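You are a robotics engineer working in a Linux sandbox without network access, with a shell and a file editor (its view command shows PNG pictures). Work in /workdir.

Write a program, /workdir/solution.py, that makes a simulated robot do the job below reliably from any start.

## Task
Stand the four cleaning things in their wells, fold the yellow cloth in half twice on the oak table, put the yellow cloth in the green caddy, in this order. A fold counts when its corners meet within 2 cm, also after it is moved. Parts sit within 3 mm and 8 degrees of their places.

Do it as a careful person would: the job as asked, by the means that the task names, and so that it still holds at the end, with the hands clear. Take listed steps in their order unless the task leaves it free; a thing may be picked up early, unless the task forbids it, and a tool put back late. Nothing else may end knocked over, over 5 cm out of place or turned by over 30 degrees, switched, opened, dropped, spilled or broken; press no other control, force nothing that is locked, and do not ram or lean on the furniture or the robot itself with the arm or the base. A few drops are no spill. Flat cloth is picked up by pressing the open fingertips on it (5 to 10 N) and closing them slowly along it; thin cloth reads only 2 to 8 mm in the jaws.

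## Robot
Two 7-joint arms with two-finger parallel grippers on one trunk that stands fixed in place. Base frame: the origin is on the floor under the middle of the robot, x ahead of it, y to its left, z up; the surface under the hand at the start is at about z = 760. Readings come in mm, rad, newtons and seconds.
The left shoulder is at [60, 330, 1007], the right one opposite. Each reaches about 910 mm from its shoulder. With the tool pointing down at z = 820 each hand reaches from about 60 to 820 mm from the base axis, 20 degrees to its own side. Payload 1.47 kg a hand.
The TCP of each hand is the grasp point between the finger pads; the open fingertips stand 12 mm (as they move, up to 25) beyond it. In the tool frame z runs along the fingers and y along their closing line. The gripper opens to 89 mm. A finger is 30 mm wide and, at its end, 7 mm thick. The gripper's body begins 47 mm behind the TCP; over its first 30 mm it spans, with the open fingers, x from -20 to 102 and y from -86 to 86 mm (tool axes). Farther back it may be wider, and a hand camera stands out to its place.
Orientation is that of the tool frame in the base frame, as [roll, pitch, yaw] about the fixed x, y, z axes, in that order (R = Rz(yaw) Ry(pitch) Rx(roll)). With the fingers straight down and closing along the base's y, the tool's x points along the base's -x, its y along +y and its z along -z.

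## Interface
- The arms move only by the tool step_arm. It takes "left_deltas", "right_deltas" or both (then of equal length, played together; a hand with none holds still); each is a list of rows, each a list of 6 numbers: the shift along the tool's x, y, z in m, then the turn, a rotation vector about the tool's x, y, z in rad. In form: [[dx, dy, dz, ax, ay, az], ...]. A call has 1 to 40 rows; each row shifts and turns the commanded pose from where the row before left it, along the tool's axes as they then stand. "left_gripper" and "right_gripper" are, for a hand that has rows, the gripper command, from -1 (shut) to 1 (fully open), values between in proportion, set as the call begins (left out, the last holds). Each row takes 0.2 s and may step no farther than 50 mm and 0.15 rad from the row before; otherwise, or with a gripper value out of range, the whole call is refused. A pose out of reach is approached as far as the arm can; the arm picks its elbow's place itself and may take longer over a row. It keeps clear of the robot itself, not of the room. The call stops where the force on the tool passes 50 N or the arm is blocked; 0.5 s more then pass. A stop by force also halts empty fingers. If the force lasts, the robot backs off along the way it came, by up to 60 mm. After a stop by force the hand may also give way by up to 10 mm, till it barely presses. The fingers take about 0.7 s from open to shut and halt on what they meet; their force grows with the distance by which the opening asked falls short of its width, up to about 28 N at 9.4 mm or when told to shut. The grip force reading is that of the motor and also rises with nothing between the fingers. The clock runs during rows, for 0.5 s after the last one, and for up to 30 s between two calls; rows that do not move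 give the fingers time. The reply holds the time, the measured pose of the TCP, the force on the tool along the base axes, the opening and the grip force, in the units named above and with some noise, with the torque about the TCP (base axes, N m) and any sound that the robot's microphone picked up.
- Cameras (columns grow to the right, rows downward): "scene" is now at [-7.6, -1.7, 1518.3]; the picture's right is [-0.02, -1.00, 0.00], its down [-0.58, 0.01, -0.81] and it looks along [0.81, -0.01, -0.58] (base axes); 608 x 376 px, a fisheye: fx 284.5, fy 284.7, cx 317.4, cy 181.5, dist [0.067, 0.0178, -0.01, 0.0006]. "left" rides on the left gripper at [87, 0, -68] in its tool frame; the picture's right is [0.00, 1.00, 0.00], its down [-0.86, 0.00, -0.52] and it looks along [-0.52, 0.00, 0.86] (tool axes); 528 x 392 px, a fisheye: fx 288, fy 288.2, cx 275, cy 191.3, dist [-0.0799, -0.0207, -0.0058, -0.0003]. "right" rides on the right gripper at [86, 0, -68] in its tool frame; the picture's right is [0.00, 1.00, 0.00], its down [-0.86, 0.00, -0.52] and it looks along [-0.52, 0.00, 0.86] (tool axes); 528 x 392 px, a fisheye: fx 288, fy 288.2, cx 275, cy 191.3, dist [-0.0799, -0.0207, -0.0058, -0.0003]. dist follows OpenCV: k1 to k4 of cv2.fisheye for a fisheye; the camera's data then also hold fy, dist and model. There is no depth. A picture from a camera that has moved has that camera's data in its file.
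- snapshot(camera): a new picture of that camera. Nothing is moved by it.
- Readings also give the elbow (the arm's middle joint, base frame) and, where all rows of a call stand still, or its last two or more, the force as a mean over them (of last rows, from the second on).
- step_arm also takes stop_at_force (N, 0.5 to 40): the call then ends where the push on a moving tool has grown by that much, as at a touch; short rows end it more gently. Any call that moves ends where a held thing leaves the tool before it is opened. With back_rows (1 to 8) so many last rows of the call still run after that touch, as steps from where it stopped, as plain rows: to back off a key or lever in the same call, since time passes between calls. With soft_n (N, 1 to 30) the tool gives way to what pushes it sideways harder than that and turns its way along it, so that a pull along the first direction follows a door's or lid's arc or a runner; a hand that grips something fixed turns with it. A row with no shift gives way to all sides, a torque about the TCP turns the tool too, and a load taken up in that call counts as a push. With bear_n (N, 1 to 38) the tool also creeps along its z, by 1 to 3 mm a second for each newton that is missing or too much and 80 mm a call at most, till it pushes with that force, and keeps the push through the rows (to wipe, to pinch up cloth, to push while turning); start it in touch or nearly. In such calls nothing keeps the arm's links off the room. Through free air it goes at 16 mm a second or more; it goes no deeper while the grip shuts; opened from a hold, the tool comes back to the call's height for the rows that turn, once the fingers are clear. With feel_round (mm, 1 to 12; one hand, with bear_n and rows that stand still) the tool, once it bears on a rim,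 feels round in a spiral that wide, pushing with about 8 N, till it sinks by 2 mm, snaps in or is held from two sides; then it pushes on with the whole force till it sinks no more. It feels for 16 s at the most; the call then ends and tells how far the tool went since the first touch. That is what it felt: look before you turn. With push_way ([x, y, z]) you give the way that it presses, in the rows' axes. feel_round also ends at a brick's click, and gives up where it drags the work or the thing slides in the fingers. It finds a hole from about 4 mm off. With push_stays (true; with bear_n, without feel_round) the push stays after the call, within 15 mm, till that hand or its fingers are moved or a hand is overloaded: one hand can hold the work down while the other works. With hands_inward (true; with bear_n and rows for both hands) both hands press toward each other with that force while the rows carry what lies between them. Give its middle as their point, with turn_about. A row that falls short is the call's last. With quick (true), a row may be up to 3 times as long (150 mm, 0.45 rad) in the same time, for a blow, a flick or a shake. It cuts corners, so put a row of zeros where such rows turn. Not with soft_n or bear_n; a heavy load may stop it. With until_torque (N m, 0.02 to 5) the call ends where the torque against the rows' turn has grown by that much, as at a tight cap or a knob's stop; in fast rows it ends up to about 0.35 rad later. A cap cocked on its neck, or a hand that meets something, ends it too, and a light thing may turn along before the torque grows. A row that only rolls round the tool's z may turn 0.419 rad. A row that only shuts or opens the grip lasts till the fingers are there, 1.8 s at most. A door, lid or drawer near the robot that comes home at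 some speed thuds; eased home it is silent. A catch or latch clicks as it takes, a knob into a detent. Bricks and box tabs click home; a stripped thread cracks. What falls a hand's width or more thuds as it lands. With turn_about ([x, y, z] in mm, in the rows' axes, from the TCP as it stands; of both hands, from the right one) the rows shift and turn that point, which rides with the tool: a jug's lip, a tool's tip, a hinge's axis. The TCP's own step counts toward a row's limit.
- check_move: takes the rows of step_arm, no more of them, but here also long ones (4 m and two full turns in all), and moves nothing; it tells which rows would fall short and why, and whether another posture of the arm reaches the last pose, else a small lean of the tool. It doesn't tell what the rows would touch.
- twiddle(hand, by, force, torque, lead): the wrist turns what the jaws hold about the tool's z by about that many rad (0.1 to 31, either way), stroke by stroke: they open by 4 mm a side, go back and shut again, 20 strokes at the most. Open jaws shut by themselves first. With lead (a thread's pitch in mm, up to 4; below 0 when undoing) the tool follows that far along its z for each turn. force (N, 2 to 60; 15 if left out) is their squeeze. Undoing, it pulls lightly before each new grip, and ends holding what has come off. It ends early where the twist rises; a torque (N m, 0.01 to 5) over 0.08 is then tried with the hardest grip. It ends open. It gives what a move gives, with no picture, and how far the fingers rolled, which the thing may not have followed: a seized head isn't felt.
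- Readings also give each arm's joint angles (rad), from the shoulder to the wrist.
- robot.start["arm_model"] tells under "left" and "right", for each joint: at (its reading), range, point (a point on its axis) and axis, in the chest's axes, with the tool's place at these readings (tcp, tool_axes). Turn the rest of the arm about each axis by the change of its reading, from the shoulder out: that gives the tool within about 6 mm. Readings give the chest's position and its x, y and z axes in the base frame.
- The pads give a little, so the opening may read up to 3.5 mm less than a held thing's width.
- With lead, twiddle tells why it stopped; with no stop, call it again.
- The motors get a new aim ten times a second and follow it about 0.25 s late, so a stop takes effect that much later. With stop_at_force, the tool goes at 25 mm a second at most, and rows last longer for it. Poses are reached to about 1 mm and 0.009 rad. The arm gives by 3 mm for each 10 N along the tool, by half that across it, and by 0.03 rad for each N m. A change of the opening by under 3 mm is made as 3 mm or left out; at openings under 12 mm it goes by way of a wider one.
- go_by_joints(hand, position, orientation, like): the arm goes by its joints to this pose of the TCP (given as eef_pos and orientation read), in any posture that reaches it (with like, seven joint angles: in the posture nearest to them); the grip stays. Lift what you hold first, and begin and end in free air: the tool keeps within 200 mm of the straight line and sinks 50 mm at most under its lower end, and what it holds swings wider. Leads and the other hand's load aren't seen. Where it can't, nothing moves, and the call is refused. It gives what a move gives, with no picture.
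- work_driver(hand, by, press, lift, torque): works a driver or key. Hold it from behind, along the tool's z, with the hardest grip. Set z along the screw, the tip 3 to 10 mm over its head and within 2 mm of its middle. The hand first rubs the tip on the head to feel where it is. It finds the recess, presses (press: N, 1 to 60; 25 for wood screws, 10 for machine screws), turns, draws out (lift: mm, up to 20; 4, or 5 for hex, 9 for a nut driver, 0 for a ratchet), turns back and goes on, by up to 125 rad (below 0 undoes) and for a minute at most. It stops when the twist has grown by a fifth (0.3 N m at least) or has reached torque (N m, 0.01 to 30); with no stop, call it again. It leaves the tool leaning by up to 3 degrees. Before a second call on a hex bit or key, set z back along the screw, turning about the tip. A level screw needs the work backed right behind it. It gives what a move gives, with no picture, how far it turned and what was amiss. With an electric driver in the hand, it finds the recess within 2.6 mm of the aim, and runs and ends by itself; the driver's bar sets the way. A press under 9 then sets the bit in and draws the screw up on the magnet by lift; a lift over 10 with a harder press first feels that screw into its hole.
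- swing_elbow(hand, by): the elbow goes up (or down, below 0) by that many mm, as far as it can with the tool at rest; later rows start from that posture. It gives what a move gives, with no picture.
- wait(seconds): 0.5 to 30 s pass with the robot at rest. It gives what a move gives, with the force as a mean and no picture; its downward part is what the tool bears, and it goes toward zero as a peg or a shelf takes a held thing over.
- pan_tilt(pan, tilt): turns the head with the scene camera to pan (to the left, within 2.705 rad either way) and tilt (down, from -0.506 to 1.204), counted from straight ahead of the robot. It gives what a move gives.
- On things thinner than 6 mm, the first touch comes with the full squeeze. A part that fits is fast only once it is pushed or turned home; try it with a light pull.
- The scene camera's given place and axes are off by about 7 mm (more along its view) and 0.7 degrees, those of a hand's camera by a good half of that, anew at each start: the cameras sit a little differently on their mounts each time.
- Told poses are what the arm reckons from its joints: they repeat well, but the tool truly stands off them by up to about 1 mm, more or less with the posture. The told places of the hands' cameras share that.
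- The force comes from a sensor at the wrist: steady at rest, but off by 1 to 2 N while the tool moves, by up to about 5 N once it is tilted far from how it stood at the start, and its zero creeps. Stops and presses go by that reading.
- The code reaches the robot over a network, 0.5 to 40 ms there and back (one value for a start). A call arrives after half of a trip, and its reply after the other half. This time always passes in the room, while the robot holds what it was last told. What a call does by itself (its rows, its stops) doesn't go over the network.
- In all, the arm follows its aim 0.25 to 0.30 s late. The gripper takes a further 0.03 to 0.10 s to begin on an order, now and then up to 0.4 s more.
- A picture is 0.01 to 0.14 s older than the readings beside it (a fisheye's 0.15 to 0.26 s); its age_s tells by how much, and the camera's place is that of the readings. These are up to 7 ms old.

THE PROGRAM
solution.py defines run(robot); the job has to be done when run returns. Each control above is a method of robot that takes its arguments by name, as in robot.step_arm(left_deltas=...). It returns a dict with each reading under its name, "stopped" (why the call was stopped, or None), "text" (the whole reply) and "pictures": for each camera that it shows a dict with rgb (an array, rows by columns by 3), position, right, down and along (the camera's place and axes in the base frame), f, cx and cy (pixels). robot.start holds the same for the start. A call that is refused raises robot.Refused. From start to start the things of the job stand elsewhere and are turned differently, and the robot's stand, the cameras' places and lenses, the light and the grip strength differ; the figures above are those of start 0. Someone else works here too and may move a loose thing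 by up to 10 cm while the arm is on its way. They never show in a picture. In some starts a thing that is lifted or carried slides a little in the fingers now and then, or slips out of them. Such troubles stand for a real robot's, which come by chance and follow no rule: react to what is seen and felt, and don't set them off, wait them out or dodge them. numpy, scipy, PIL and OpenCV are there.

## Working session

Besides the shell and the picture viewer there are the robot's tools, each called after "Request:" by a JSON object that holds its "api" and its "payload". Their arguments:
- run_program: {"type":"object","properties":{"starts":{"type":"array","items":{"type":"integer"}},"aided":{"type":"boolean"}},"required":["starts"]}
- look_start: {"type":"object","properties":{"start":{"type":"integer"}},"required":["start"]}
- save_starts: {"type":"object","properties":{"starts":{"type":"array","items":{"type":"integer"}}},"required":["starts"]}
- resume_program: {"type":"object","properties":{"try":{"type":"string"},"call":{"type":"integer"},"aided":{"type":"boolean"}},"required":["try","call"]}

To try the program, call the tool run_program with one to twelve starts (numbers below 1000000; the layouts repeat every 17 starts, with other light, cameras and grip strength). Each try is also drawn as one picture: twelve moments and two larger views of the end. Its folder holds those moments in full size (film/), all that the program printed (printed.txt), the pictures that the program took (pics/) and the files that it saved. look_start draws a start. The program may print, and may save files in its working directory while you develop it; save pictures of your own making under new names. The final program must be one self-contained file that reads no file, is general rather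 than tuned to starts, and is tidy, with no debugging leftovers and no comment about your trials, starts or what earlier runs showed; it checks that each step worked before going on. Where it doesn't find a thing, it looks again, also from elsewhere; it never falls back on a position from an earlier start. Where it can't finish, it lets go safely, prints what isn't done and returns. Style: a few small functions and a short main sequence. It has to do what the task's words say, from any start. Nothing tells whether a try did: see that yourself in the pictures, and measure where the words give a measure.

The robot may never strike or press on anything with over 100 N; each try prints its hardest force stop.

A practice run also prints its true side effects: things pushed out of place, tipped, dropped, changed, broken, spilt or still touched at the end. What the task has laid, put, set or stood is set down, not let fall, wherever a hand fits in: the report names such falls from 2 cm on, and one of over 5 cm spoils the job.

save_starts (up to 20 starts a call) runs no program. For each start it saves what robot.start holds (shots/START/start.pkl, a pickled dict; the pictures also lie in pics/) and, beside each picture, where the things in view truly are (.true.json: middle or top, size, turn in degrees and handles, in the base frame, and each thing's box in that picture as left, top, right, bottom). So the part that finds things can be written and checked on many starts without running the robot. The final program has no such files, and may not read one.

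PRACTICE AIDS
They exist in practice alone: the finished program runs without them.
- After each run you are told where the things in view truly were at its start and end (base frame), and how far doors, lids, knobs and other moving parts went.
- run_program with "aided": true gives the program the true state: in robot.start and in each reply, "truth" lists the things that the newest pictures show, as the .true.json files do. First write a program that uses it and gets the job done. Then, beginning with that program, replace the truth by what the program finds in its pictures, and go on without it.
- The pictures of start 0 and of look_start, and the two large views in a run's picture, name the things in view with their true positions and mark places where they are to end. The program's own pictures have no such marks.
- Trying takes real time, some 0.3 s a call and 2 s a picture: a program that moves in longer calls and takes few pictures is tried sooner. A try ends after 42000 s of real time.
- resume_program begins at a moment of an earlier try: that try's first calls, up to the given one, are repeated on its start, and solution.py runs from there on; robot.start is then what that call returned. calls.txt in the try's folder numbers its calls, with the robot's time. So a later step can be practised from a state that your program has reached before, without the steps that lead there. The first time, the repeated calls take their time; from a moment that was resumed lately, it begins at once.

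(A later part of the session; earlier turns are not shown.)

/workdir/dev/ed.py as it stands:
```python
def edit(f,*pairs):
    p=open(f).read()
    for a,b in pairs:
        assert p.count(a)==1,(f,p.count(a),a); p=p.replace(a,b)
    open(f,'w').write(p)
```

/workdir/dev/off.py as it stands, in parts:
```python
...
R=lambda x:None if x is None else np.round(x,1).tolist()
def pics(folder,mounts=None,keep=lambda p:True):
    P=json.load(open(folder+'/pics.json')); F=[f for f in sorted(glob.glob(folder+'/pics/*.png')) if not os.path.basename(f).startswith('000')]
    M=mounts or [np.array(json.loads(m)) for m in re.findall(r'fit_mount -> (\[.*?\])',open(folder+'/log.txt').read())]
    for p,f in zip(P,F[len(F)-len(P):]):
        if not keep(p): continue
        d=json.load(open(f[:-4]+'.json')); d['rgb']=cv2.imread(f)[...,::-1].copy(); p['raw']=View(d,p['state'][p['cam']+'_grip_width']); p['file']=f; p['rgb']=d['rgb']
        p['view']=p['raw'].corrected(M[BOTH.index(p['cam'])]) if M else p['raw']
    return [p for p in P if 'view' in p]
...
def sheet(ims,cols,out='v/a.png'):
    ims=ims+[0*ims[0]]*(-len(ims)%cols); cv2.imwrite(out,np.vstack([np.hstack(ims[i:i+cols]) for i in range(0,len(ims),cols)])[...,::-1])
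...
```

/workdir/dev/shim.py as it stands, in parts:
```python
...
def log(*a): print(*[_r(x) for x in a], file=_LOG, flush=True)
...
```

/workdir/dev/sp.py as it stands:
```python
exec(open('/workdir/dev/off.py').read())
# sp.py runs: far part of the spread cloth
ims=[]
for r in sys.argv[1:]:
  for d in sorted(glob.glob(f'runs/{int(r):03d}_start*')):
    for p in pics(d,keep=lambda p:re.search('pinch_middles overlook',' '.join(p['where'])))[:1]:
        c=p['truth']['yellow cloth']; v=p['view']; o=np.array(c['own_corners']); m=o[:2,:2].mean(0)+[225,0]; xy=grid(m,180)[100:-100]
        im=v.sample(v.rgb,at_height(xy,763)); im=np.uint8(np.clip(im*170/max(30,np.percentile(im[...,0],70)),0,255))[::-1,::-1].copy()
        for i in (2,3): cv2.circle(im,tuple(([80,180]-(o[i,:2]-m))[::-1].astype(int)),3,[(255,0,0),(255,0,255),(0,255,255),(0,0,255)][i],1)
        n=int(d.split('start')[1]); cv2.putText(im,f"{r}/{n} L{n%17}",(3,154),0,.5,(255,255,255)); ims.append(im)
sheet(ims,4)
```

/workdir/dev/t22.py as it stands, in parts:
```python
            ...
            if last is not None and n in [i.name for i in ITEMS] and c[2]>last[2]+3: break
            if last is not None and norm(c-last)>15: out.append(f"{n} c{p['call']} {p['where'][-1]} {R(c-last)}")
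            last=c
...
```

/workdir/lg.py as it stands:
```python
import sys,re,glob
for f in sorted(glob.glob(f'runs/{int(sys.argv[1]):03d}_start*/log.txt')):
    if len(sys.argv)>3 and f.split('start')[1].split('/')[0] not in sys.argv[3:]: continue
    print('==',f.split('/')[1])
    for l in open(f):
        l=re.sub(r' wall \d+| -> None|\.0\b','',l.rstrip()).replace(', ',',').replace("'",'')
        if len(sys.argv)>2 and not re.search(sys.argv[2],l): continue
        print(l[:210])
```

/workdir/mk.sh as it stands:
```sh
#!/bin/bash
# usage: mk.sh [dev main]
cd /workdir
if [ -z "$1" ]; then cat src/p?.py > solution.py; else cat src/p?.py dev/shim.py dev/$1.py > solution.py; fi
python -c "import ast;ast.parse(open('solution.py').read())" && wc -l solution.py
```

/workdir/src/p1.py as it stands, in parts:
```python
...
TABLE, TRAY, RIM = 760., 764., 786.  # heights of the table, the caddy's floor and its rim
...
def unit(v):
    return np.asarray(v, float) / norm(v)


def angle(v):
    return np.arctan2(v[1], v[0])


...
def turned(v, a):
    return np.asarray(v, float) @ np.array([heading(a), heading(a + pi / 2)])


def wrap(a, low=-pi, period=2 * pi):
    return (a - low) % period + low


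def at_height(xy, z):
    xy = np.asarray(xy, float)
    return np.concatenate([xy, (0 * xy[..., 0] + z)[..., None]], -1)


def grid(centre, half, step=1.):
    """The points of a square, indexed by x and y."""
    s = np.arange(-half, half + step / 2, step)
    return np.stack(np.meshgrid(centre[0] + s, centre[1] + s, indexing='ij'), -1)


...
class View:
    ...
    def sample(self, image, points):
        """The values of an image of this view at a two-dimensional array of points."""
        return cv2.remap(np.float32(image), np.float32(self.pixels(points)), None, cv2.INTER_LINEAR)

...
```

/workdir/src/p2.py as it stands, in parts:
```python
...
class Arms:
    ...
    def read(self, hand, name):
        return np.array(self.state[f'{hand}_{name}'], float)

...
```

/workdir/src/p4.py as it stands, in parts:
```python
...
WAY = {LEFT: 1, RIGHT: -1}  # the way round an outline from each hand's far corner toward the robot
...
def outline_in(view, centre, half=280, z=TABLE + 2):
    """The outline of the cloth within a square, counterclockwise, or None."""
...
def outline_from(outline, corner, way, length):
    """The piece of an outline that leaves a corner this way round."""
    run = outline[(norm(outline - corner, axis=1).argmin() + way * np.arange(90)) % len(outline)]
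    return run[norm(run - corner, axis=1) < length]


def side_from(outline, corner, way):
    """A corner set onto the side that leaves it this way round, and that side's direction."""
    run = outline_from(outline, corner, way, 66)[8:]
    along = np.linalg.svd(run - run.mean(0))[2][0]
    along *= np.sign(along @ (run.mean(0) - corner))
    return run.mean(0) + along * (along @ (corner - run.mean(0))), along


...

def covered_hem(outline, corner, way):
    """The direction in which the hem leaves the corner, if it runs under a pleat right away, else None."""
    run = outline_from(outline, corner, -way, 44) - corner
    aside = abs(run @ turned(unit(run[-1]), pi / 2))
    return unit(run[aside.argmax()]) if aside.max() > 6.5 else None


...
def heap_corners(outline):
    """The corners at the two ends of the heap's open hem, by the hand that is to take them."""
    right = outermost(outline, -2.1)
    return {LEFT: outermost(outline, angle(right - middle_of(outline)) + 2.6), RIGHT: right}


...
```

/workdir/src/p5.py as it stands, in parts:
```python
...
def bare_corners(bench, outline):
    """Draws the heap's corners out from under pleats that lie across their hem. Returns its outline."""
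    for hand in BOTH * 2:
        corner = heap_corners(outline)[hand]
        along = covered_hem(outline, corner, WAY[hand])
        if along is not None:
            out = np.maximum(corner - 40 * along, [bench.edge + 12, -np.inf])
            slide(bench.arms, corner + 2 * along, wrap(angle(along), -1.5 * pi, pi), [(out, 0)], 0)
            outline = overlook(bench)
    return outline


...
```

View /workdir/v/a.png

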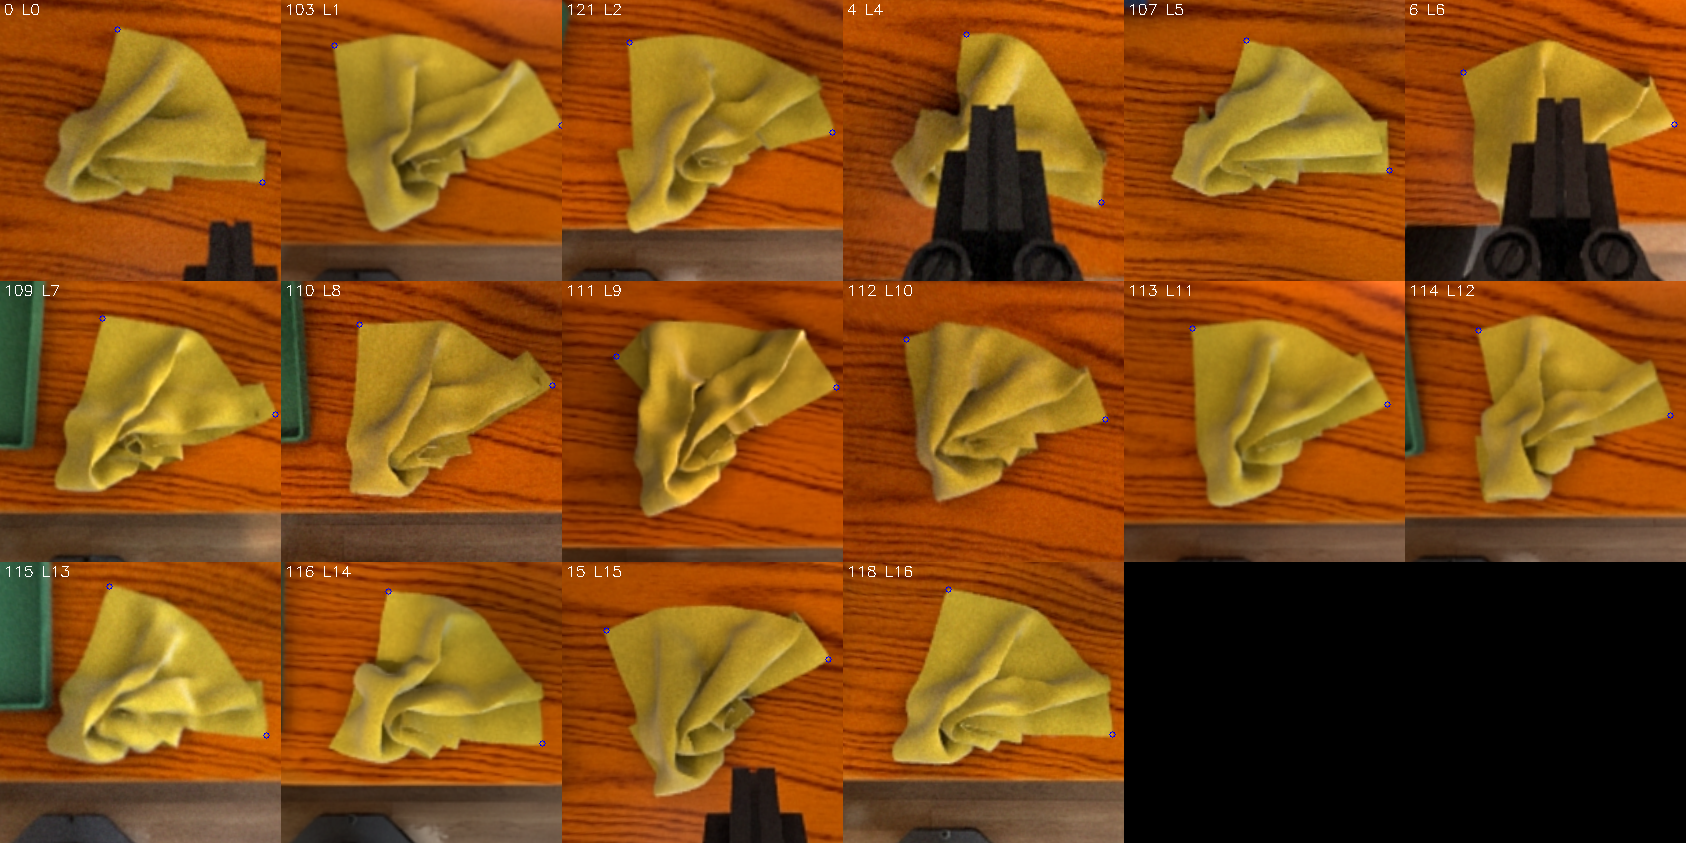

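```bash
cd /workdir; cat > dev/t53.py <<'E'
exec(open('/workdir/dev/off.py').read())
def uneven(view,outline,corner,way,deep):
    corner,along=side_from(outline,corner,way)
    xy=corner+np.arange(10,60)[:,None,None]*along+np.arange(5,deep)[:,None]*turned(along,way*pi/2)
    s=cv2.GaussianBlur(np.log(view.sample(view.rgb+2,at_height(xy,TABLE+2))),(0,0),2)
    return np.ptp(s[...,:2].mean(2)),np.std(s[...,:2].mean(2))*4,np.ptp(s[...,2]-s[...,1])
for r in (57,55,54,53,52):
  for d in sorted(glob.glob(f'runs/{int(r):03d}_start*')):
    n=int(d.split('start')[1])
    P=pics(d,keep=lambda p:'fetch_heap' in p['where'] or 'bare_corners' in p['where'])[-1:]
    if not P and n in (0,4,6,15): P=pics(d,keep=lambda p:p['where'][-1]=='survey' and p['cam']=='right')[1:4:2]
    for p in P:
        c=p['truth']['yellow cloth']; v=p['view']; m=np.array(c['centre'][:2]); o=outline_in(v,m); C=heap_corners(o)
        print(r,n,'L%d'%(n%17),p['where'][-1],*[f"| {h} "+' '.join('%.2f'%x for x in uneven(v,o,C[h],WAY[h],25)+uneven(v,o,C[h],WAY[h],34)) for h in BOTH])
E
python dev/t53.py | sort -t L -k2 -n
```

```text
52 0 L0 survey | left 0.29 0.32 0.48 0.33 0.32 0.49 | right 0.30 0.33 0.45 0.29 0.30 0.45
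52 0 L0 survey | left 0.44 0.38 0.48 0.45 0.46 0.77 | right 0.32 0.36 0.48 0.32 0.35 0.50
53 0 L0 survey | left 0.32 0.32 0.49 0.32 0.33 0.48 | right 0.32 0.32 0.45 0.30 0.30 0.45
53 0 L0 survey | left 0.39 0.34 0.41 0.44 0.45 0.75 | right 0.36 0.39 0.52 0.36 0.37 0.53
55 103 L1 overlook | left 0.18 0.22 0.12 0.22 0.24 0.14 | right 0.11 0.11 0.08 0.26 0.14 0.12
55 104 L2 overlook | left 0.08 0.07 0.18 0.12 0.09 0.22 | right 0.24 0.23 0.32 0.35 0.37 0.66
57 121 L2 overlook | left 0.08 0.07 0.16 0.11 0.10 0.18 | right 0.22 0.24 0.20 0.36 0.36 0.62
53 4 L4 survey | left 0.57 0.55 0.80 0.65 0.61 0.80 | right 0.24 0.25 0.33 0.37 0.33 0.63
53 4 L4 survey | left 0.64 0.64 0.74 0.68 0.81 0.74 | right 0.22 0.21 0.32 0.29 0.26 0.60
54 4 L4 survey | left 0.56 0.55 0.82 0.61 0.59 0.81 | right 0.23 0.24 0.33 0.36 0.32 0.65
54 4 L4 survey | left 0.67 0.64 0.72 0.70 0.79 0.72 | right 0.21 0.21 0.37 0.31 0.28 0.66
57 107 L5 overlook | left 0.61 0.74 0.57 0.61 0.70 0.64 | right 0.42 0.57 0.52 0.42 0.58 0.52
54 6 L6 survey | left 0.24 0.26 0.43 0.24 0.25 0.70 | right 0.33 0.26 0.55 0.40 0.31 0.59
54 6 L6 survey | left 0.25 0.24 0.18 0.25 0.22 0.31 | right 0.43 0.32 0.77 0.38 0.32 0.75
55 109 L7 overlook | left 0.12 0.12 0.16 0.25 0.18 0.19 | right 0.09 0.08 0.15 0.20 0.12 0.15
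55 110 L8 overlook | left 0.09 0.07 0.19 0.09 0.08 0.20 | right 0.18 0.17 0.27 0.35 0.32 0.39
57 111 L9 overlook | left 1.07 1.38 0.77 1.07 1.32 0.78 | right 0.18 0.15 0.07 0.31 0.28 0.29
57 94 L9 overlook | left 0.90 0.80 0.76 0.91 0.79 0.76 | right 0.15 0.11 0.16 0.23 0.23 0.34
57 112 L10 overlook | left 0.31 0.32 0.71 0.41 0.40 0.75 | right 0.31 0.27 0.37 0.39 0.32 0.61
55 113 L11 overlook | left 0.11 0.13 0.19 0.18 0.16 0.24 | right 0.41 0.37 0.55 0.44 0.39 0.73
55 114 L12 overlook | left 0.35 0.35 0.44 0.37 0.35 0.49 | right 0.23 0.25 0.49 0.37 0.33 0.65
57 114 L12 overlook | left 0.33 0.32 0.23 0.37 0.34 0.35 | right 0.21 0.23 0.42 0.34 0.31 0.59
57 115 L13 overlook | left 0.12 0.12 0.12 0.24 0.23 0.16 | right 0.36 0.35 0.40 0.39 0.36 0.49
57 132 L13 overlook | left 0.08 0.06 0.20 0.15 0.13 0.22 | right 0.34 0.32 0.41 0.39 0.37 0.52
55 116 L14 overlook | left 0.08 0.08 0.12 0.17 0.17 0.14 | right 0.19 0.17 0.15 0.22 0.24 0.45
57 116 L14 overlook | left 0.13 0.10 0.15 0.26 0.20 0.15 | right 0.19 0.17 0.14 0.24 0.25 0.55
57 133 L14 overlook | left 0.13 0.13 0.11 0.30 0.22 0.27 | right 0.28 0.30 0.26 0.33 0.33 0.77
54 15 L15 survey | left 0.11 0.11 0.14 0.22 0.16 0.25 | right 0.29 0.28 0.66 0.37 0.38 0.75
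54 15 L15 survey | left 0.16 0.13 0.19 0.20 0.18 0.53 | right 0.34 0.30 0.22 0.35 0.34 0.63
55 118 L16 overlook | left 0.07 0.06 0.13 0.11 0.08 0.13 | right 0.23 0.21 0.18 0.32 0.33 0.59
```

```bash
cd /workdir; python - <<'E'
exec(open('dev/ed.py').read())
edit('src/p4.py',
 ('''def covered_hem(outline, corner, way):
    """The direction in which the hem leaves the corner, if it runs under a pleat right away, else None."""
    run = outline_from(outline, corner, -way, 44) - corner
    aside = abs(run @ turned(unit(run[-1]), pi / 2))
    return unit(run[aside.argmax()]) if aside.max() > 6.5 else None
''','''def pleated_hem(view, outline, corner, way):
    """The direction in which the hem leaves the corner, if its bend or the shadows show a pleat there, else None."""
    run = outline_from(outline, corner, -way, 44) - corner
    aside = abs(run @ turned(unit(run[-1]), pi / 2))
    if aside.max() > 6.5:
        return unit(run[aside.argmax()])
    start, along = side_from(outline, corner, way)
    xy = start + turned(np.mgrid[10:60, 5:25].T * [1, way], angle(along))
    shade = np.log(view.sample(view.rgb[..., :2].sum(2) + 4, at_height(xy, TABLE + 2)))
    return unit(run[len(run) // 2]) if np.ptp(cv2.GaussianBlur(shade, (0, 0), 2)) > .48 else None
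'''))
edit('src/p5.py',
 ("along = covered_hem(outline, corner, WAY[hand])","along = pleated_hem(bench.view, outline, corner, WAY[hand])"),
 ("wrap(angle(along), -1.5 * pi, pi), [(out, 0)], 0)","angle(along) - pi, [(out, 0)], 0)"),
 ("from under pleats that lie across their hem.","from under pleats that lie next to them."))
E
sed -i "s/covered_hem/pleated_hem/" dev/m4.py; cat dev/m5.py | head -5
cat > dev/t54.py <<'E'
exec(open('/workdir/dev/off.py').read())
for r in sys.argv[1:]:
  for d in sorted(glob.glob(f'runs/{int(r):03d}_start*')):
    n=int(d.split('start')[1])
    for p in pics(d,keep=lambda p:'fetch_heap' in p['where'] or 'bare_corners' in p['where'])[-1:]:
        c=p['truth']['yellow cloth']; v=p['view']; m=np.array(c['centre'][:2]); o=outline_in(v,m); C=heap_corners(o)
        print(n,'L%d'%(n%17),[R(pleated_hem(v,o,C[h],WAY[h])) for h in BOTH],end='; ')
E
python dev/t54.py 55 57
```

```text
_NOITEMS=1
_CLOTH=('overlook','fetch_heap','take_corner','pinch','spread','fold_once','square_up','scoop','fold_again','put_in_caddy','draw_taut','slide','pinch_middles')
_watch('fit_mount','pick_item','insert_item','not_in_wells','stand_items','fetch_heap','covered_edge','pinch','pinch_middles','spread','fold_once','square_up','scoop','fold_again','put_in_caddy','draw_taut','slide','cloth_lane','check_fold','let_go')
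STEPS=tuple((n,globals().get(f.__name__,f)) for n,f in STEPS)
if globals().get('_NOITEMS'): STEPS=STEPS[:1]+STEPS[2:]
103 L1 [None, None]; 104 L2 [None, None]; 109 L7 [None, None]; 110 L8 [None, None]; 113 L11 [None, None]; 114 L12 [None, None]; 116 L14 [None, None]; 118 L16 [None, None]; 107 L5 [[-0.2, -1.0], None]; 111 L9 [[0.7, -0.7], None]; 112 L10 [None, None]; 114 L12 [None, None]; 115 L13 [None, None]; 116 L14 [None, None]; 121 L2 [None, None]; 132 L13 [None, None]; 133 L14 [None, None]; 94 L9 [[0.7, -0.7], None]; 
```

```bash
cd /workdir; (echo "_NOITEMS=1"; cat dev/m4.py) > dev/m5.py; ./mk.sh m5
```

```text
1401 solution.py
```

Request:
{"api": "run_program", "payload": {"starts": [5,22,39,9,26,43,4,21], "aided": true}}

```text
start 5: the program ran to its end; ended at 266 s after 164 calls; force stops 0; side effects: none; picture: runs/059_start5/film.png
truly, at the start (base frame, mm): green caddy middle [532.0, 247.0, 773.0], turned -172.0 degrees; screen spray middle [577.0, 442.0, 818.0], turned 170.0 degrees; alcohol bottle middle [724.0, 472.0, 805.0], turned -3.0 degrees; swab tube middle [482.0, 467.0, 804.0], turned 84.0 degrees; lens brush middle [716.0, 394.0, 805.0], turned -84.0 degrees; yellow cloth middle [547.0, -99.0, 777.0], its own corners [[581.0, -36.0, 768.0], [516.0, -81.0, 761.0], [515.0, -222.0, 761.0], [649.0, -79.0, 762.0]], 25% lying open; green caddy top [503.0, 243.0, 764.0], turned -172.0 degrees; fan tester switch middle [705.0, 58.0, 788.0], turned to -9.0 degrees (shut -9.0, open 9.0); fan tester middle [741.0, 50.0, 776.0], turned -90.0 degrees; mains connector middle [715.0, 173.0, 767.0], turned 0.0 degrees; fan tester battery middle [782.0, 50.0, 771.0], turned -90.0 degrees; current dial middle [827.0, 123.0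, 825.0], turned to -0.0 degrees (shut 0.0, open 240.0)
truly, at the end (base frame, mm): green caddy middle [532.0, 247.0, 773.0], turned -172.0 degrees; screen spray middle [577.0, 442.0, 818.0], turned 170.0 degrees; alcohol bottle middle [724.0, 472.0, 805.0], turned -3.0 degrees; swab tube middle [482.0, 467.0, 804.0], turned 84.0 degrees; lens brush middle [716.0, 394.0, 805.0], turned -84.0 degrees; yellow cloth middle [490.0, 243.0, 775.0], its own corners [[430.0, 309.0, 769.0], [429.0, 293.0, 778.0], [423.0, 306.0, 776.0], [430.0, 308.0, 770.0]], 21% lying open; green caddy top [503.0, 243.0, 764.0], turned -172.0 degrees; cover screw middle [565.0, -638.0, 799.0], turned -94.0 degrees; cover screw middle [605.0, -641.0, 799.0], turned -94.0 degrees; brick cover middle [580.0, -715.0, 797.0], turned -94.0 degrees; grey power brick middle [580.0, -715.0, 777.0], turned -94.0 degrees; cross screwdriver middle [455.0, -730.0, 775.0], turned -88.0 degrees; parts dish middle [715.0, -490.0, 770.0], turned -90.0 degrees; cover screw middle [555.0, -790.0, 799.0], turned -94.0 degrees; cover screw middle [594.0, -792.0, 799.0], turned -94.0 degrees; mains connector middle [715.0, 173.0, 767.0], turned 0.0 degrees
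truly, parts that move: fan tester switch turns from -9 (shut) to 9 (open) degrees: -9 at the start, -9 to -9 on the way, -9 at the end; current dial turns from 0 (shut) to 240 (open) degrees: -0 at the start, -0 to -0 on the way, -0 at the end; load switch turns from -9 (shut) to 9 (open) degrees: -9 at the start, -9 to -9 on the way, -9 at the end; quiet fan rotor turns from 0 (shut) to 360 (open) degrees: 0 at the start, 0 to 0 on the way, 0 at the end; blower rotor turns from 0 (shut) to 360 (open) degrees: 0 at the start, 0 to 0 on the way, 0 at the end
Done.

start 22: the program ran to its end; ended at 257 s after 166 calls; force stops 0; side effects: none; picture: runs/059_start22/film.png
truly, at the start (base frame, mm): green caddy middle [532.0, 247.0, 773.0], turned -172.0 degrees; screen spray middle [577.0, 442.0, 818.0], turned 170.0 degrees; alcohol bottle middle [724.0, 472.0, 805.0], turned -3.0 degrees; swab tube middle [482.0, 467.0, 804.0], turned 84.0 degrees; lens brush middle [716.0, 394.0, 805.0], turned -84.0 degrees; yellow cloth middle [547.0, -99.0, 777.0], its own corners [[581.0, -36.0, 768.0], [516.0, -81.0, 761.0], [515.0, -222.0, 761.0], [649.0, -79.0, 762.0]], 25% lying open; green caddy top [503.0, 243.0, 764.0], turned -172.0 degrees; fan tester switch middle [705.0, 58.0, 788.0], turned to -9.0 degrees (shut -9.0, open 9.0)
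truly, at the end (base frame, mm): green caddy middle [532.0, 247.0, 773.0], turned -172.0 degrees; screen spray middle [577.0, 442.0, 818.0], turned 170.0 degrees; alcohol bottle middle [724.0, 472.0, 805.0], turned -3.0 degrees; swab tube middle [482.0, 467.0, 804.0], turned 84.0 degrees; lens brush middle [716.0, 394.0, 805.0], turned -84.0 degrees; yellow cloth middle [501.0, 248.0, 774.0], its own corners [[421.0, 304.0, 768.0], [432.0, 291.0, 774.0], [426.0, 303.0, 776.0], [423.0, 303.0, 776.0]], 24% lying open; green caddy top [503.0, 243.0, 764.0], turned -172.0 degrees; cover screw middle [565.0, -638.0, 799.0], turned -94.0 degrees; cover screw middle [605.0, -641.0, 799.0], turned -94.0 degrees; brick cover middle [580.0, -715.0, 797.0], turned -94.0 degrees; grey power brick middle [580.0, -715.0, 777.0], turned -94.0 degrees; cross screwdriver middle [455.0, -730.0, 775.0], turned -88.0 degrees; parts dish middle [715.0, -490.0, 770.0], turned -90.0 degrees; cover screw middle [555.0, -790.0, 799.0], turned -94.0 degrees; cover screw middle [594.0, -792.0, 799.0], turned -94.0 degrees; mains connector middle [715.0, 173.0, 767.0], turned 0.0 degrees
truly, parts that move: fan tester switch turns from -9 (shut) to 9 (open) degrees: -9 at the start, -9 to -9 on the way, -9 at the end; current dial turns from 0 (shut) to 240 (open) degrees: -0 at the start, -0 to -0 on the way, -0 at the end; load switch turns from -9 (shut) to 9 (open) degrees: -9 at the start, -9 to -9 on the way, -9 at the end; quiet fan rotor turns from 0 (shut) to 360 (open) degrees: 0 at the start, 0 to 0 on the way, 0 at the end; blower rotor turns from 0 (shut) to 360 (open) degrees: 0 at the start, 0 to 0 on the way, 0 at the end
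Done.

start 39: the program ran to its end; ended at 261 s after 158 calls; force stops 0; side effects: none; picture: runs/059_start39/film.png
truly, at the start (base frame, mm): green caddy middle [532.0, 247.0, 773.0], turned -172.0 degrees; screen spray middle [577.0, 442.0, 818.0], turned 170.0 degrees; alcohol bottle middle [723.0, 473.0, 805.0], turned -3.0 degrees; swab tube middle [482.0, 467.0, 804.0], turned 84.0 degrees; lens brush middle [716.0, 394.0, 805.0], turned -84.0 degrees; yellow cloth middle [547.0, -99.0, 777.0], its own corners [[581.0, -36.0, 768.0], [516.0, -81.0, 761.0], [515.0, -222.0, 761.0], [649.0, -79.0, 762.0]], 25% lying open; green caddy top [503.0, 243.0, 764.0], turned -172.0 degrees
truly, at the end (base frame, mm): green caddy middle [532.0, 247.0, 773.0], turned -172.0 degrees; screen spray middle [577.0, 442.0, 818.0], turned 170.0 degrees; alcohol bottle middle [723.0, 473.0, 805.0], turned -3.0 degrees; swab tube middle [482.0, 467.0, 804.0], turned 84.0 degrees; lens brush middle [716.0, 394.0, 805.0], turned -84.0 degrees; yellow cloth middle [499.0, 249.0, 773.0], its own corners [[423.0, 304.0, 768.0], [424.0, 291.0, 775.0], [419.0, 301.0, 780.0], [420.0, 305.0, 770.0]], 24% lying open; green caddy top [503.0, 243.0, 764.0], turned -172.0 degrees; cover screw middle [565.0, -638.0, 799.0], turned -94.0 degrees; cover screw middle [605.0, -641.0, 799.0], turned -94.0 degrees; brick cover middle [580.0, -715.0, 797.0], turned -94.0 degrees; grey power brick middle [580.0, -715.0, 777.0], turned -94.0 degrees; cross screwdriver middle [455.0, -730.0, 775.0], turned -88.0 degrees; parts dish middle [715.0, -490.0, 770.0], turned -90.0 degrees; cover screw middle [555.0, -789.0, 799.0], turned -94.0 degrees; cover screw middle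 [595.0, -792.0, 799.0], turned -94.0 degrees; mains connector middle [715.0, 174.0, 767.0], turned 0.0 degrees
truly, parts that move: fan tester switch turns from -9 (shut) to 9 (open) degrees: -9 at the start, -9 to -9 on the way, -9 at the end; current dial turns from 0 (shut) to 240 (open) degrees: -0 at the start, -0 to -0 on the way, -0 at the end; load switch turns from -9 (shut) to 9 (open) degrees: -9 at the start, -9 to -9 on the way, -9 at the end; quiet fan rotor turns from 0 (shut) to 360 (open) degrees: 0 at the start, 0 to 0 on the way, 0 at the end; blower rotor turns from 0 (shut) to 360 (open) degrees: 0 at the start, 0 to 0 on the way, 0 at the end
Done.

start 9: the program ran to its end; ended at 284 s after 185 calls; force stops 0; side effects: none; picture: runs/059_start9/film.png
truly, at the start (base frame, mm): green caddy middle [589.0, 88.0, 773.0], turned -104.0 degrees; screen spray middle [508.0, 404.0, 818.0], turned 110.0 degrees; alcohol bottle middle [564.0, 286.0, 805.0], turned -66.0 degrees; swab tube middle [493.0, 274.0, 804.0], turned 23.0 degrees; lens brush middle [748.0, 409.0, 805.0], turned -86.0 degrees; yellow cloth middle [632.0, -227.0, 776.0], its own corners [[601.0, -157.0, 761.0], [595.0, -242.0, 761.0], [652.0, -354.0, 775.0], [689.0, -143.0, 761.0]], 26% lying open; green caddy top [582.0, 60.0, 764.0], turned -104.0 degrees; fan tester switch middle [755.0, 8.0, 788.0], turned to -9.0 degrees (shut -9.0, open 9.0); fan tester middle [790.0, 0.0, 776.0], turned -90.0 degrees
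truly, at the end (base frame, mm): green caddy middle [589.0, 88.0, 773.0], turned -104.0 degrees; screen spray middle [508.0, 404.0, 818.0], turned 110.0 degrees; alcohol bottle middle [564.0, 286.0, 805.0], turned -66.0 degrees; swab tube middle [493.0, 274.0, 804.0], turned 23.0 degrees; lens brush middle [748.0, 409.0, 805.0], turned -86.0 degrees; yellow cloth middle [580.0, 57.0, 773.0], its own corners [[500.0, 5.0, 765.0], [513.0, 3.0, 772.0], [502.0, 1.0, 772.0], [502.0, 3.0, 767.0]], 23% lying open; oak table top [970.0, -370.0, 760.0], turned -90.0 degrees; green caddy top [582.0, 60.0, 764.0], turned -104.0 degrees; cover screw middle [615.0, -688.0, 799.0], turned -94.0 degrees; cover screw middle [655.0, -691.0, 799.0], turned -94.0 degrees; brick cover middle [630.0, -765.0, 797.0], turned -94.0 degrees; mains connector middle [765.0, 123.0, 767.0], turned 0.0 degrees; fan tester switch middle [755.0, 8.0, 788.0], turned to -9.0 degrees (shut -9.0, open 9.0); cross screwdriver middle [505.0, -780.0, 775.0], turned -88.0 degrees; grey power brick middle [630.0, -765.0, 777.0], turned -94.0 degrees; parts dish middle [765.0, -540.0, 770.0], turned -90.0 degrees
truly, parts that move: fan tester switch turns from -9 (shut) to 9 (open) degrees: -9 at the start, -9 to -9 on the way, -9 at the end; current dial turns from 0 (shut) to 240 (open) degrees: -0 at the start, -0 to -0 on the way, -0 at the end; load switch turns from -9 (shut) to 9 (open) degrees: -9 at the start, -9 to -9 on the way, -9 at the end; quiet fan rotor turns from 0 (shut) to 360 (open) degrees: 0 at the start, 0 to 0 on the way, 0 at the end; blower rotor turns from 0 (shut) to 360 (open) degrees: 0 at the start, 0 to 0 on the way, 0 at the end
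Done.

start 26: the program ran to its end; ended at 267 s after 162 calls; force stops 0; side effects: none; picture: runs/059_start26/film.png
truly, at the start (base frame, mm): green caddy middle [589.0, 88.0, 773.0], turned -104.0 degrees; screen spray middle [508.0, 404.0, 818.0], turned 110.0 degrees; alcohol bottle middle [564.0, 286.0, 805.0], turned -66.0 degrees; swab tube middle [493.0, 274.0, 804.0], turned 23.0 degrees; lens brush middle [748.0, 409.0, 805.0], turned -86.0 degrees; yellow cloth middle [632.0, -227.0, 776.0], its own corners [[601.0, -157.0, 761.0], [595.0, -242.0, 761.0], [652.0, -354.0, 775.0], [689.0, -143.0, 761.0]], 26% lying open; green caddy top [582.0, 60.0, 764.0], turned -104.0 degrees; fan tester switch middle [755.0, 8.0, 788.0], turned to -9.0 degrees (shut -9.0, open 9.0)
truly, at the end (base frame, mm): green caddy middle [589.0, 88.0, 773.0], turned -104.0 degrees; screen spray middle [508.0, 404.0, 818.0], turned 110.0 degrees; alcohol bottle middle [564.0, 286.0, 805.0], turned -66.0 degrees; swab tube middle [493.0, 274.0, 804.0], turned 23.0 degrees; lens brush middle [748.0, 409.0, 805.0], turned -86.0 degrees; yellow cloth middle [579.0, 56.0, 772.0], its own corners [[502.0, 5.0, 765.0], [503.0, 8.0, 773.0], [499.0, 1.0, 771.0], [502.0, 2.0, 767.0]], 23% lying open; oak table top [970.0, -370.0, 760.0], turned -90.0 degrees; green caddy top [582.0, 60.0, 764.0], turned -104.0 degrees; cover screw middle [615.0, -688.0, 799.0], turned -94.0 degrees; cover screw middle [655.0, -691.0, 799.0], turned -94.0 degrees; brick cover middle [630.0, -765.0, 797.0], turned -94.0 degrees; mains connector middle [765.0, 123.0, 767.0], turned 0.0 degrees; fan tester switch middle [755.0, 8.0, 788.0], turned to -9.0 degrees (shut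 -9.0, open 9.0); cross screwdriver middle [505.0, -780.0, 775.0], turned -88.0 degrees; grey power brick middle [630.0, -765.0, 777.0], turned -94.0 degrees; parts dish middle [765.0, -540.0, 770.0], turned -90.0 degrees
truly, parts that move: fan tester switch turns from -9 (shut) to 9 (open) degrees: -9 at the start, -9 to -9 on the way, -9 at the end; current dial turns from 0 (shut) to 240 (open) degrees: -0 at the start, -0 to -0 on the way, -0 at the end; load switch turns from -9 (shut) to 9 (open) degrees: -9 at the start, -9 to -9 on the way, -9 at the end
Done.

start 43: the program ran to its end; ended at 301 s after 187 calls; force stops 0; side effects: none; picture: runs/059_start43/film.png
truly, at the start (base frame, mm): green caddy middle [589.0, 88.0, 773.0], turned -104.0 degrees; screen spray middle [508.0, 404.0, 818.0], turned 110.0 degrees; alcohol bottle middle [564.0, 286.0, 805.0], turned -66.0 degrees; swab tube middle [493.0, 274.0, 804.0], turned 23.0 degrees; lens brush middle [748.0, 409.0, 805.0], turned -86.0 degrees; yellow cloth middle [632.0, -227.0, 776.0], its own corners [[601.0, -157.0, 761.0], [595.0, -242.0, 761.0], [652.0, -354.0, 775.0], [689.0, -143.0, 761.0]], 26% lying open; green caddy top [582.0, 60.0, 764.0], turned -104.0 degrees
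truly, at the end (base frame, mm): green caddy middle [589.0, 88.0, 773.0], turned -104.0 degrees; screen spray middle [508.0, 404.0, 818.0], turned 110.0 degrees; alcohol bottle middle [564.0, 286.0, 805.0], turned -66.0 degrees; swab tube middle [493.0, 274.0, 804.0], turned 23.0 degrees; lens brush middle [748.0, 409.0, 805.0], turned -86.0 degrees; yellow cloth middle [577.0, 56.0, 774.0], its own corners [[502.0, -2.0, 765.0], [507.0, 9.0, 772.0], [497.0, 0.0, 771.0], [502.0, -3.0, 767.0]], 23% lying open; oak table top [970.0, -370.0, 760.0], turned -90.0 degrees; green caddy top [582.0, 60.0, 764.0], turned -104.0 degrees; cover screw middle [615.0, -688.0, 799.0], turned -94.0 degrees; cover screw middle [655.0, -691.0, 799.0], turned -94.0 degrees; brick cover middle [630.0, -765.0, 797.0], turned -94.0 degrees; mains connector middle [765.0, 123.0, 767.0], turned 0.0 degrees; fan tester switch middle [755.0, 8.0, 788.0], turned to -9.0 degrees (shut -9.0, open 9.0); cross screwdriver middle [505.0, -780.0, 775.0], turned -88.0 degrees; grey power brick middle [630.0, -765.0, 777.0], turned -94.0 degrees; parts dish middle [765.0, -540.0, 770.0], turned -90.0 degrees
truly, parts that move: fan tester switch turns from -9 (shut) to 9 (open) degrees: -9 at the start, -9 to -9 on the way, -9 at the end; current dial turns from 0 (shut) to 240 (open) degrees: -0 at the start, -0 to -0 on the way, -0 at the end; load switch turns from -9 (shut) to 9 (open) degrees: -9 at the start, -9 to -9 on the way, -9 at the end; quiet fan rotor turns from 0 (shut) to 360 (open) degrees: 0 at the start, 0 to 0 on the way, 0 at the end; blower rotor turns from 0 (shut) to 360 (open) degrees: 0 at the start, 0 to 0 on the way, 0 at the end
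Done.

start 4: the program ran to its end; ended at 273 s after 162 calls; force stops 0; side effects: none; picture: runs/059_start4/film.png
truly, at the start (base frame, mm): green caddy middle [454.0, 161.0, 773.0], turned -90.0 degrees; screen spray middle [701.0, 235.0, 818.0], turned 43.0 degrees; alcohol bottle middle [397.0, 371.0, 805.0], turned -63.0 degrees; swab tube middle [456.0, 377.0, 804.0], turned -136.0 degrees; lens brush middle [696.0, 388.0, 805.0], turned -99.0 degrees; yellow cloth middle [473.0, -270.0, 777.0], its own corners [[504.0, -208.0, 761.0], [432.0, -256.0, 761.0], [405.0, -385.0, 761.0], [579.0, -250.0, 761.0]], 27% lying open; green caddy top [454.0, 132.0, 764.0], turned -90.0 degrees; mains connector middle [665.0, 123.0, 767.0], turned 0.0 degrees; fan tester switch middle [655.0, 8.0, 788.0], turned to -9.0 degrees (shut -9.0, open 9.0); fan tester middle [690.0, 0.0, 776.0], turned -90.0 degrees; load switch middle [779.0, 131.0, 818.0], turned to -9.0 degrees (shut -9.0, open 9.0)
truly, at the end (base frame, mm): green caddy middle [454.0, 161.0, 773.0], turned -90.0 degrees; screen spray middle [701.0, 235.0, 818.0], turned 43.0 degrees; alcohol bottle middle [397.0, 371.0, 805.0], turned -63.0 degrees; swab tube middle [456.0, 377.0, 804.0], turned -136.0 degrees; lens brush middle [696.0, 388.0, 805.0], turned -99.0 degrees; yellow cloth middle [453.0, 126.0, 774.0], its own corners [[391.0, 56.0, 765.0], [395.0, 65.0, 772.0], [389.0, 53.0, 768.0], [389.0, 54.0, 767.0]], 22% lying open; green caddy top [454.0, 132.0, 764.0], turned -90.0 degrees; cover screw middle [515.0, -688.0, 799.0], turned -94.0 degrees; cover screw middle [555.0, -691.0, 799.0], turned -94.0 degrees; parts dish middle [665.0, -540.0, 770.0], turned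 -90.0 degrees; brick cover middle [530.0, -765.0, 797.0], turned -94.0 degrees; grey power brick middle [530.0, -765.0, 777.0], turned -94.0 degrees; mains connector middle [665.0, 123.0, 767.0], turned 0.0 degrees; cross screwdriver middle [405.0, -780.0, 775.0], turned -88.0 degrees; case screw middle [759.0, -393.0, 802.0], turned -62.0 degrees; cover screw middle [505.0, -840.0, 799.0], turned -94.0 degrees
truly, parts that move: fan tester switch turns from -9 (shut) to 9 (open) degrees: -9 at the start, -9 to -9 on the way, -9 at the end; load switch turns from -9 (shut) to 9 (open) degrees: -9 at the start, -9 to -9 on the way, -9 at the end; current dial turns from 0 (shut) to 240 (open) degrees: -0 at the start, -0 to -0 on the way, -0 at the end; blower rotor turns from 0 (shut) to 360 (open) degrees: 0 at the start, 0 to 0 on the way, 0 at the end
Done.

start 21: the program ran to its end; ended at 253 s after 160 calls; force stops 0; side effects: none; picture: runs/059_start21/film.png
truly, at the start (base frame, mm): green caddy middle [454.0, 161.0, 773.0], turned -90.0 degrees; screen spray middle [701.0, 235.0, 818.0], turned 43.0 degrees; alcohol bottle middle [397.0, 371.0, 805.0], turned -63.0 degrees; swab tube middle [456.0, 377.0, 804.0], turned -136.0 degrees; lens brush middle [696.0, 388.0, 805.0], turned -99.0 degrees; yellow cloth middle [473.0, -270.0, 777.0], its own corners [[504.0, -208.0, 761.0], [432.0, -256.0, 761.0], [405.0, -385.0, 761.0], [579.0, -250.0, 761.0]], 27% lying open; green caddy top [454.0, 132.0, 764.0], turned -90.0 degrees; fan tester switch middle [655.0, 8.0, 788.0], turned to -9.0 degrees (shut -9.0, open 9.0); mains connector middle [665.0, 123.0, 767.0], turned 0.0 degrees; mains lead middle [829.0, 342.0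, 778.0]; fan tester middle [690.0, 0.0, 776.0], turned -90.0 degrees
truly, at the end (base frame, mm): green caddy middle [454.0, 161.0, 773.0], turned -90.0 degrees; screen spray middle [701.0, 235.0, 818.0], turned 43.0 degrees; alcohol bottle middle [397.0, 371.0, 805.0], turned -63.0 degrees; swab tube middle [456.0, 377.0, 804.0], turned -136.0 degrees; lens brush middle [696.0, 388.0, 805.0], turned -99.0 degrees; yellow cloth middle [453.0, 129.0, 776.0], its own corners [[393.0, 60.0, 772.0], [404.0, 67.0, 780.0], [388.0, 62.0, 779.0], [388.0, 63.0, 775.0]], 22% lying open; oak table top [870.0, -370.0, 760.0], turned -90.0 degrees; green caddy top [454.0, 132.0, 764.0], turned -90.0 degrees; cover screw middle [515.0, -688.0, 799.0], turned -94.0 degrees; cover screw middle [555.0, -691.0, 799.0], turned -94.0 degrees; parts dish middle [665.0, -540.0, 770.0], turned -90.0 degrees; brick cover middle [530.0, -765.0, 797.0], turned -94.0 degrees; grey power brick middle [530.0, -765.0, 777.0], turned -94.0 degrees; mains connector middle [665.0, 123.0, 767.0], turned 0.0 degrees; cross screwdriver middle [405.0, -780.0, 775.0], turned -88.0 degrees; case screw middle [759.0, -393.0, 802.0], turned -62.0 degrees
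truly, parts that move: fan tester switch turns from -9 (shut) to 9 (open) degrees: -9 at the start, -9 to -9 on the way, -9 at the end; load switch turns from -9 (shut) to 9 (open) degrees: -9 at the start, -9 to -9 on the way, -9 at the end; current dial turns from 0 (shut) to 240 (open) degrees: -0 at the start, -0 to -0 on the way, -0 at the end
Done.
```

```bash
cd /workdir; python dev/offs.py 59; python lg.py 059 'pleated_hem -> \[|^spread' | cut -c1-130; python dev/sp.py 59
```

```text
start legs(L,R)    w       | f1: 3-0    2-1  | fold2 rel 1: 2 / 3 / 0   | stack edge rel 1 (same frame) w | final rel 1  max
 21 1x[116.7, 114.8] 3.6 3.1 |  -1  -5    9 -10|   9   9    7  10    5  10|   8   9    6  10    4  11|4.4|  16   5   16   4   11   7 max 17
 22 1x[116.5, 114.0] 3.6 3.2 |  -2 -14    6  -8|   6   6    5   0   11   1|   7   5    5   4   11   4|4.4|  13   4   13   7   14   9 max 18
 26 1x[118.1, 116.8] 3.7 3.7 |   2  -8    3  -7|   5   3    3  -1    2  -2|   6   3    4   0    2   0|4.3|   2   8   -0   6    0   3 max 9
 39 1x[115.9, 114.5] 4.4 3.1 |  -4  -3    4  -7|   6   6    3   6    1   6|   6   6    3   8   -0   8|4.4|  11   4   14   2   13  -1 max 15
  4 1x[117.5, 113.0] 4.4 4.0 |   1  -1    7  -7|   6   7    5   6    2   3|   6   6    5   6    2   5|4.4|   6  12    6  11    4   9 max 14
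 43 1x[116.9, 115.5] 3.6 3.6 |   0  -5    6 -10|   7   7    9  -2    9  -3|   8   6   10  -2    9  -3|4.4|   8  11    2  13    2  12 max 14
  5 1x[117.7, 113.8] 3.7 3.7 |   3  -6    7  -9|   8   7   -1  13   -1  11|   8   7   -1  13   -1  11|4.3|  14   4   15  -3   16  -3 max 18
  9 1x[118.0, 116.2] 3.6 3.1 |   0  -6    2  -7|   6   4    2   0    2   0|   5   3    2   1    1   2|4.5|  10   5   11   3   13   1 max 15
== 059_start21
spread T [[319,-52,761],[324,-342,762],[556,-346,761],[610,-59,761]] gaps [291,232,290,292] max 402 0.94 c 77 t 109.6
== 059_start22
pleated_hem -> [-0.19,-0.98] c 31 t 46.2
spread T [[372,-54,761],[373,-343,762],[607,-350,761],[623,-76,761]] gaps [252,234,289,274] max 378 0.89 c 75 t 109
== 059_start26
spread T [[453,-44,761],[429,-333,762],[665,-357,761],[644,-120,761]] gaps [206,237,290,238] max 378 0.85 c 81 t 127.6
== 059_start39
pleated_hem -> [-0.26,-0.96] c 32 t 55.6
spread T [[389,-37,761],[373,-329,762],[606,-345,761],[666,-71,761]] gaps [279,234,292,280] max 390 0.89 c 74 t 120.5
== 059_start4
spread T [[320,-56,762],[323,-347,762],[558,-346,761],[612,-60,761]] gaps [292,235,291,291] max 407 0.96 c 78 t 121.2
== 059_start43
pleated_hem -> [0.66,-0.75] c 45 t 70.9
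pleated_hem -> [0.68,-0.73] c 55 t 84.5
pleated_hem -> [0.97,-0.24] c 62 t 95
spread T [[422,-89,761],[440,-378,762],[698,-371,761],[712,-85,761]] gaps [290,258,290,286] max 400 0.93 c 105 t 158.1
== 059_start5
pleated_hem -> [-0.26,-0.96] c 31 t 46
spread T [[386,-40,761],[374,-330,762],[661,-344,761],[649,-64,761]] gaps [264,287,290,280] max 410 0.91 c 78 t 121.6
== 059_start9
pleated_hem -> [0.68,-0.73] c 44 t 65
pleated_hem -> [0.73,-0.68] c 52 t 76.6
pleated_hem -> [0.92,-0.4] c 60 t 86.9
spread T [[436,-62,761],[423,-355,761],[657,-369,761],[646,-95,761]] gaps [213,234,293,274] max 378 0.89 c 104 t 149.3
```

View /workdir/v/a.png

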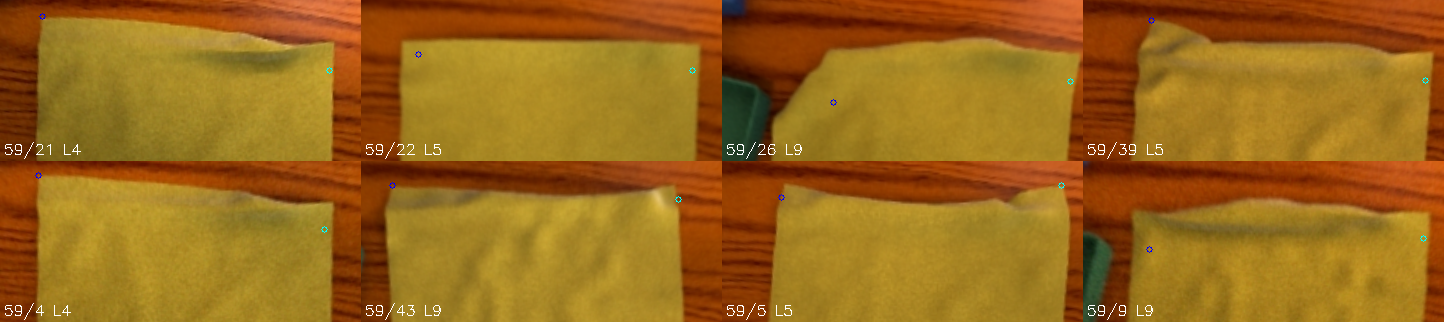

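```bash
cd /workdir; python - <<'E'
exec(open('/workdir/dev/off.py').read())
ims=[]
for n in (9,43,26,5,4):
    P=pics(f'runs/059_start{n}',keep=lambda p:'fetch_heap' in p['where'] or 'bare_corners' in p['where'])
    k=max(i for i,p in enumerate(P) if 'fetch_heap' in p['where'])
    for p in P[k:]:
        c=p['truth']['yellow cloth']; v=p['view']; m=np.array(c['centre'][:2]); o=outline_in(v,m); C=heap_corners(o)
        im=v.sample(v.rgb,at_height(grid(m,150),763)); im=np.uint8(np.clip(im*170/max(30,np.percentile(im[...,0],70)),0,255))[::-1,::-1].copy()
        t=''
        for h in BOTH:
            start,along=side_from(o,C[h],WAY[h]); xy=start+turned(np.mgrid[10:60,5:25].T*[1,WAY[h]],angle(along))
            s=np.ptp(cv2.GaussianBlur(np.log(v.sample(v.rgb[...,:2].sum(2)+4,at_height(xy,762))),(0,0),2)); t+=' %.2f'%s
            cv2.polylines(im,[np.int32([(150-(q-m))[::-1] for q in (xy[0,0],xy[0,-1],xy[-1,-1],xy[-1,0])])],True,(0,0,255))
        cv2.putText(im,f"{n} c{p['call']}"+t,(3,14),0,.5,(255,255,255)); ims.append(im)
sheet(ims,5)
E
```

```text
(no output)
```

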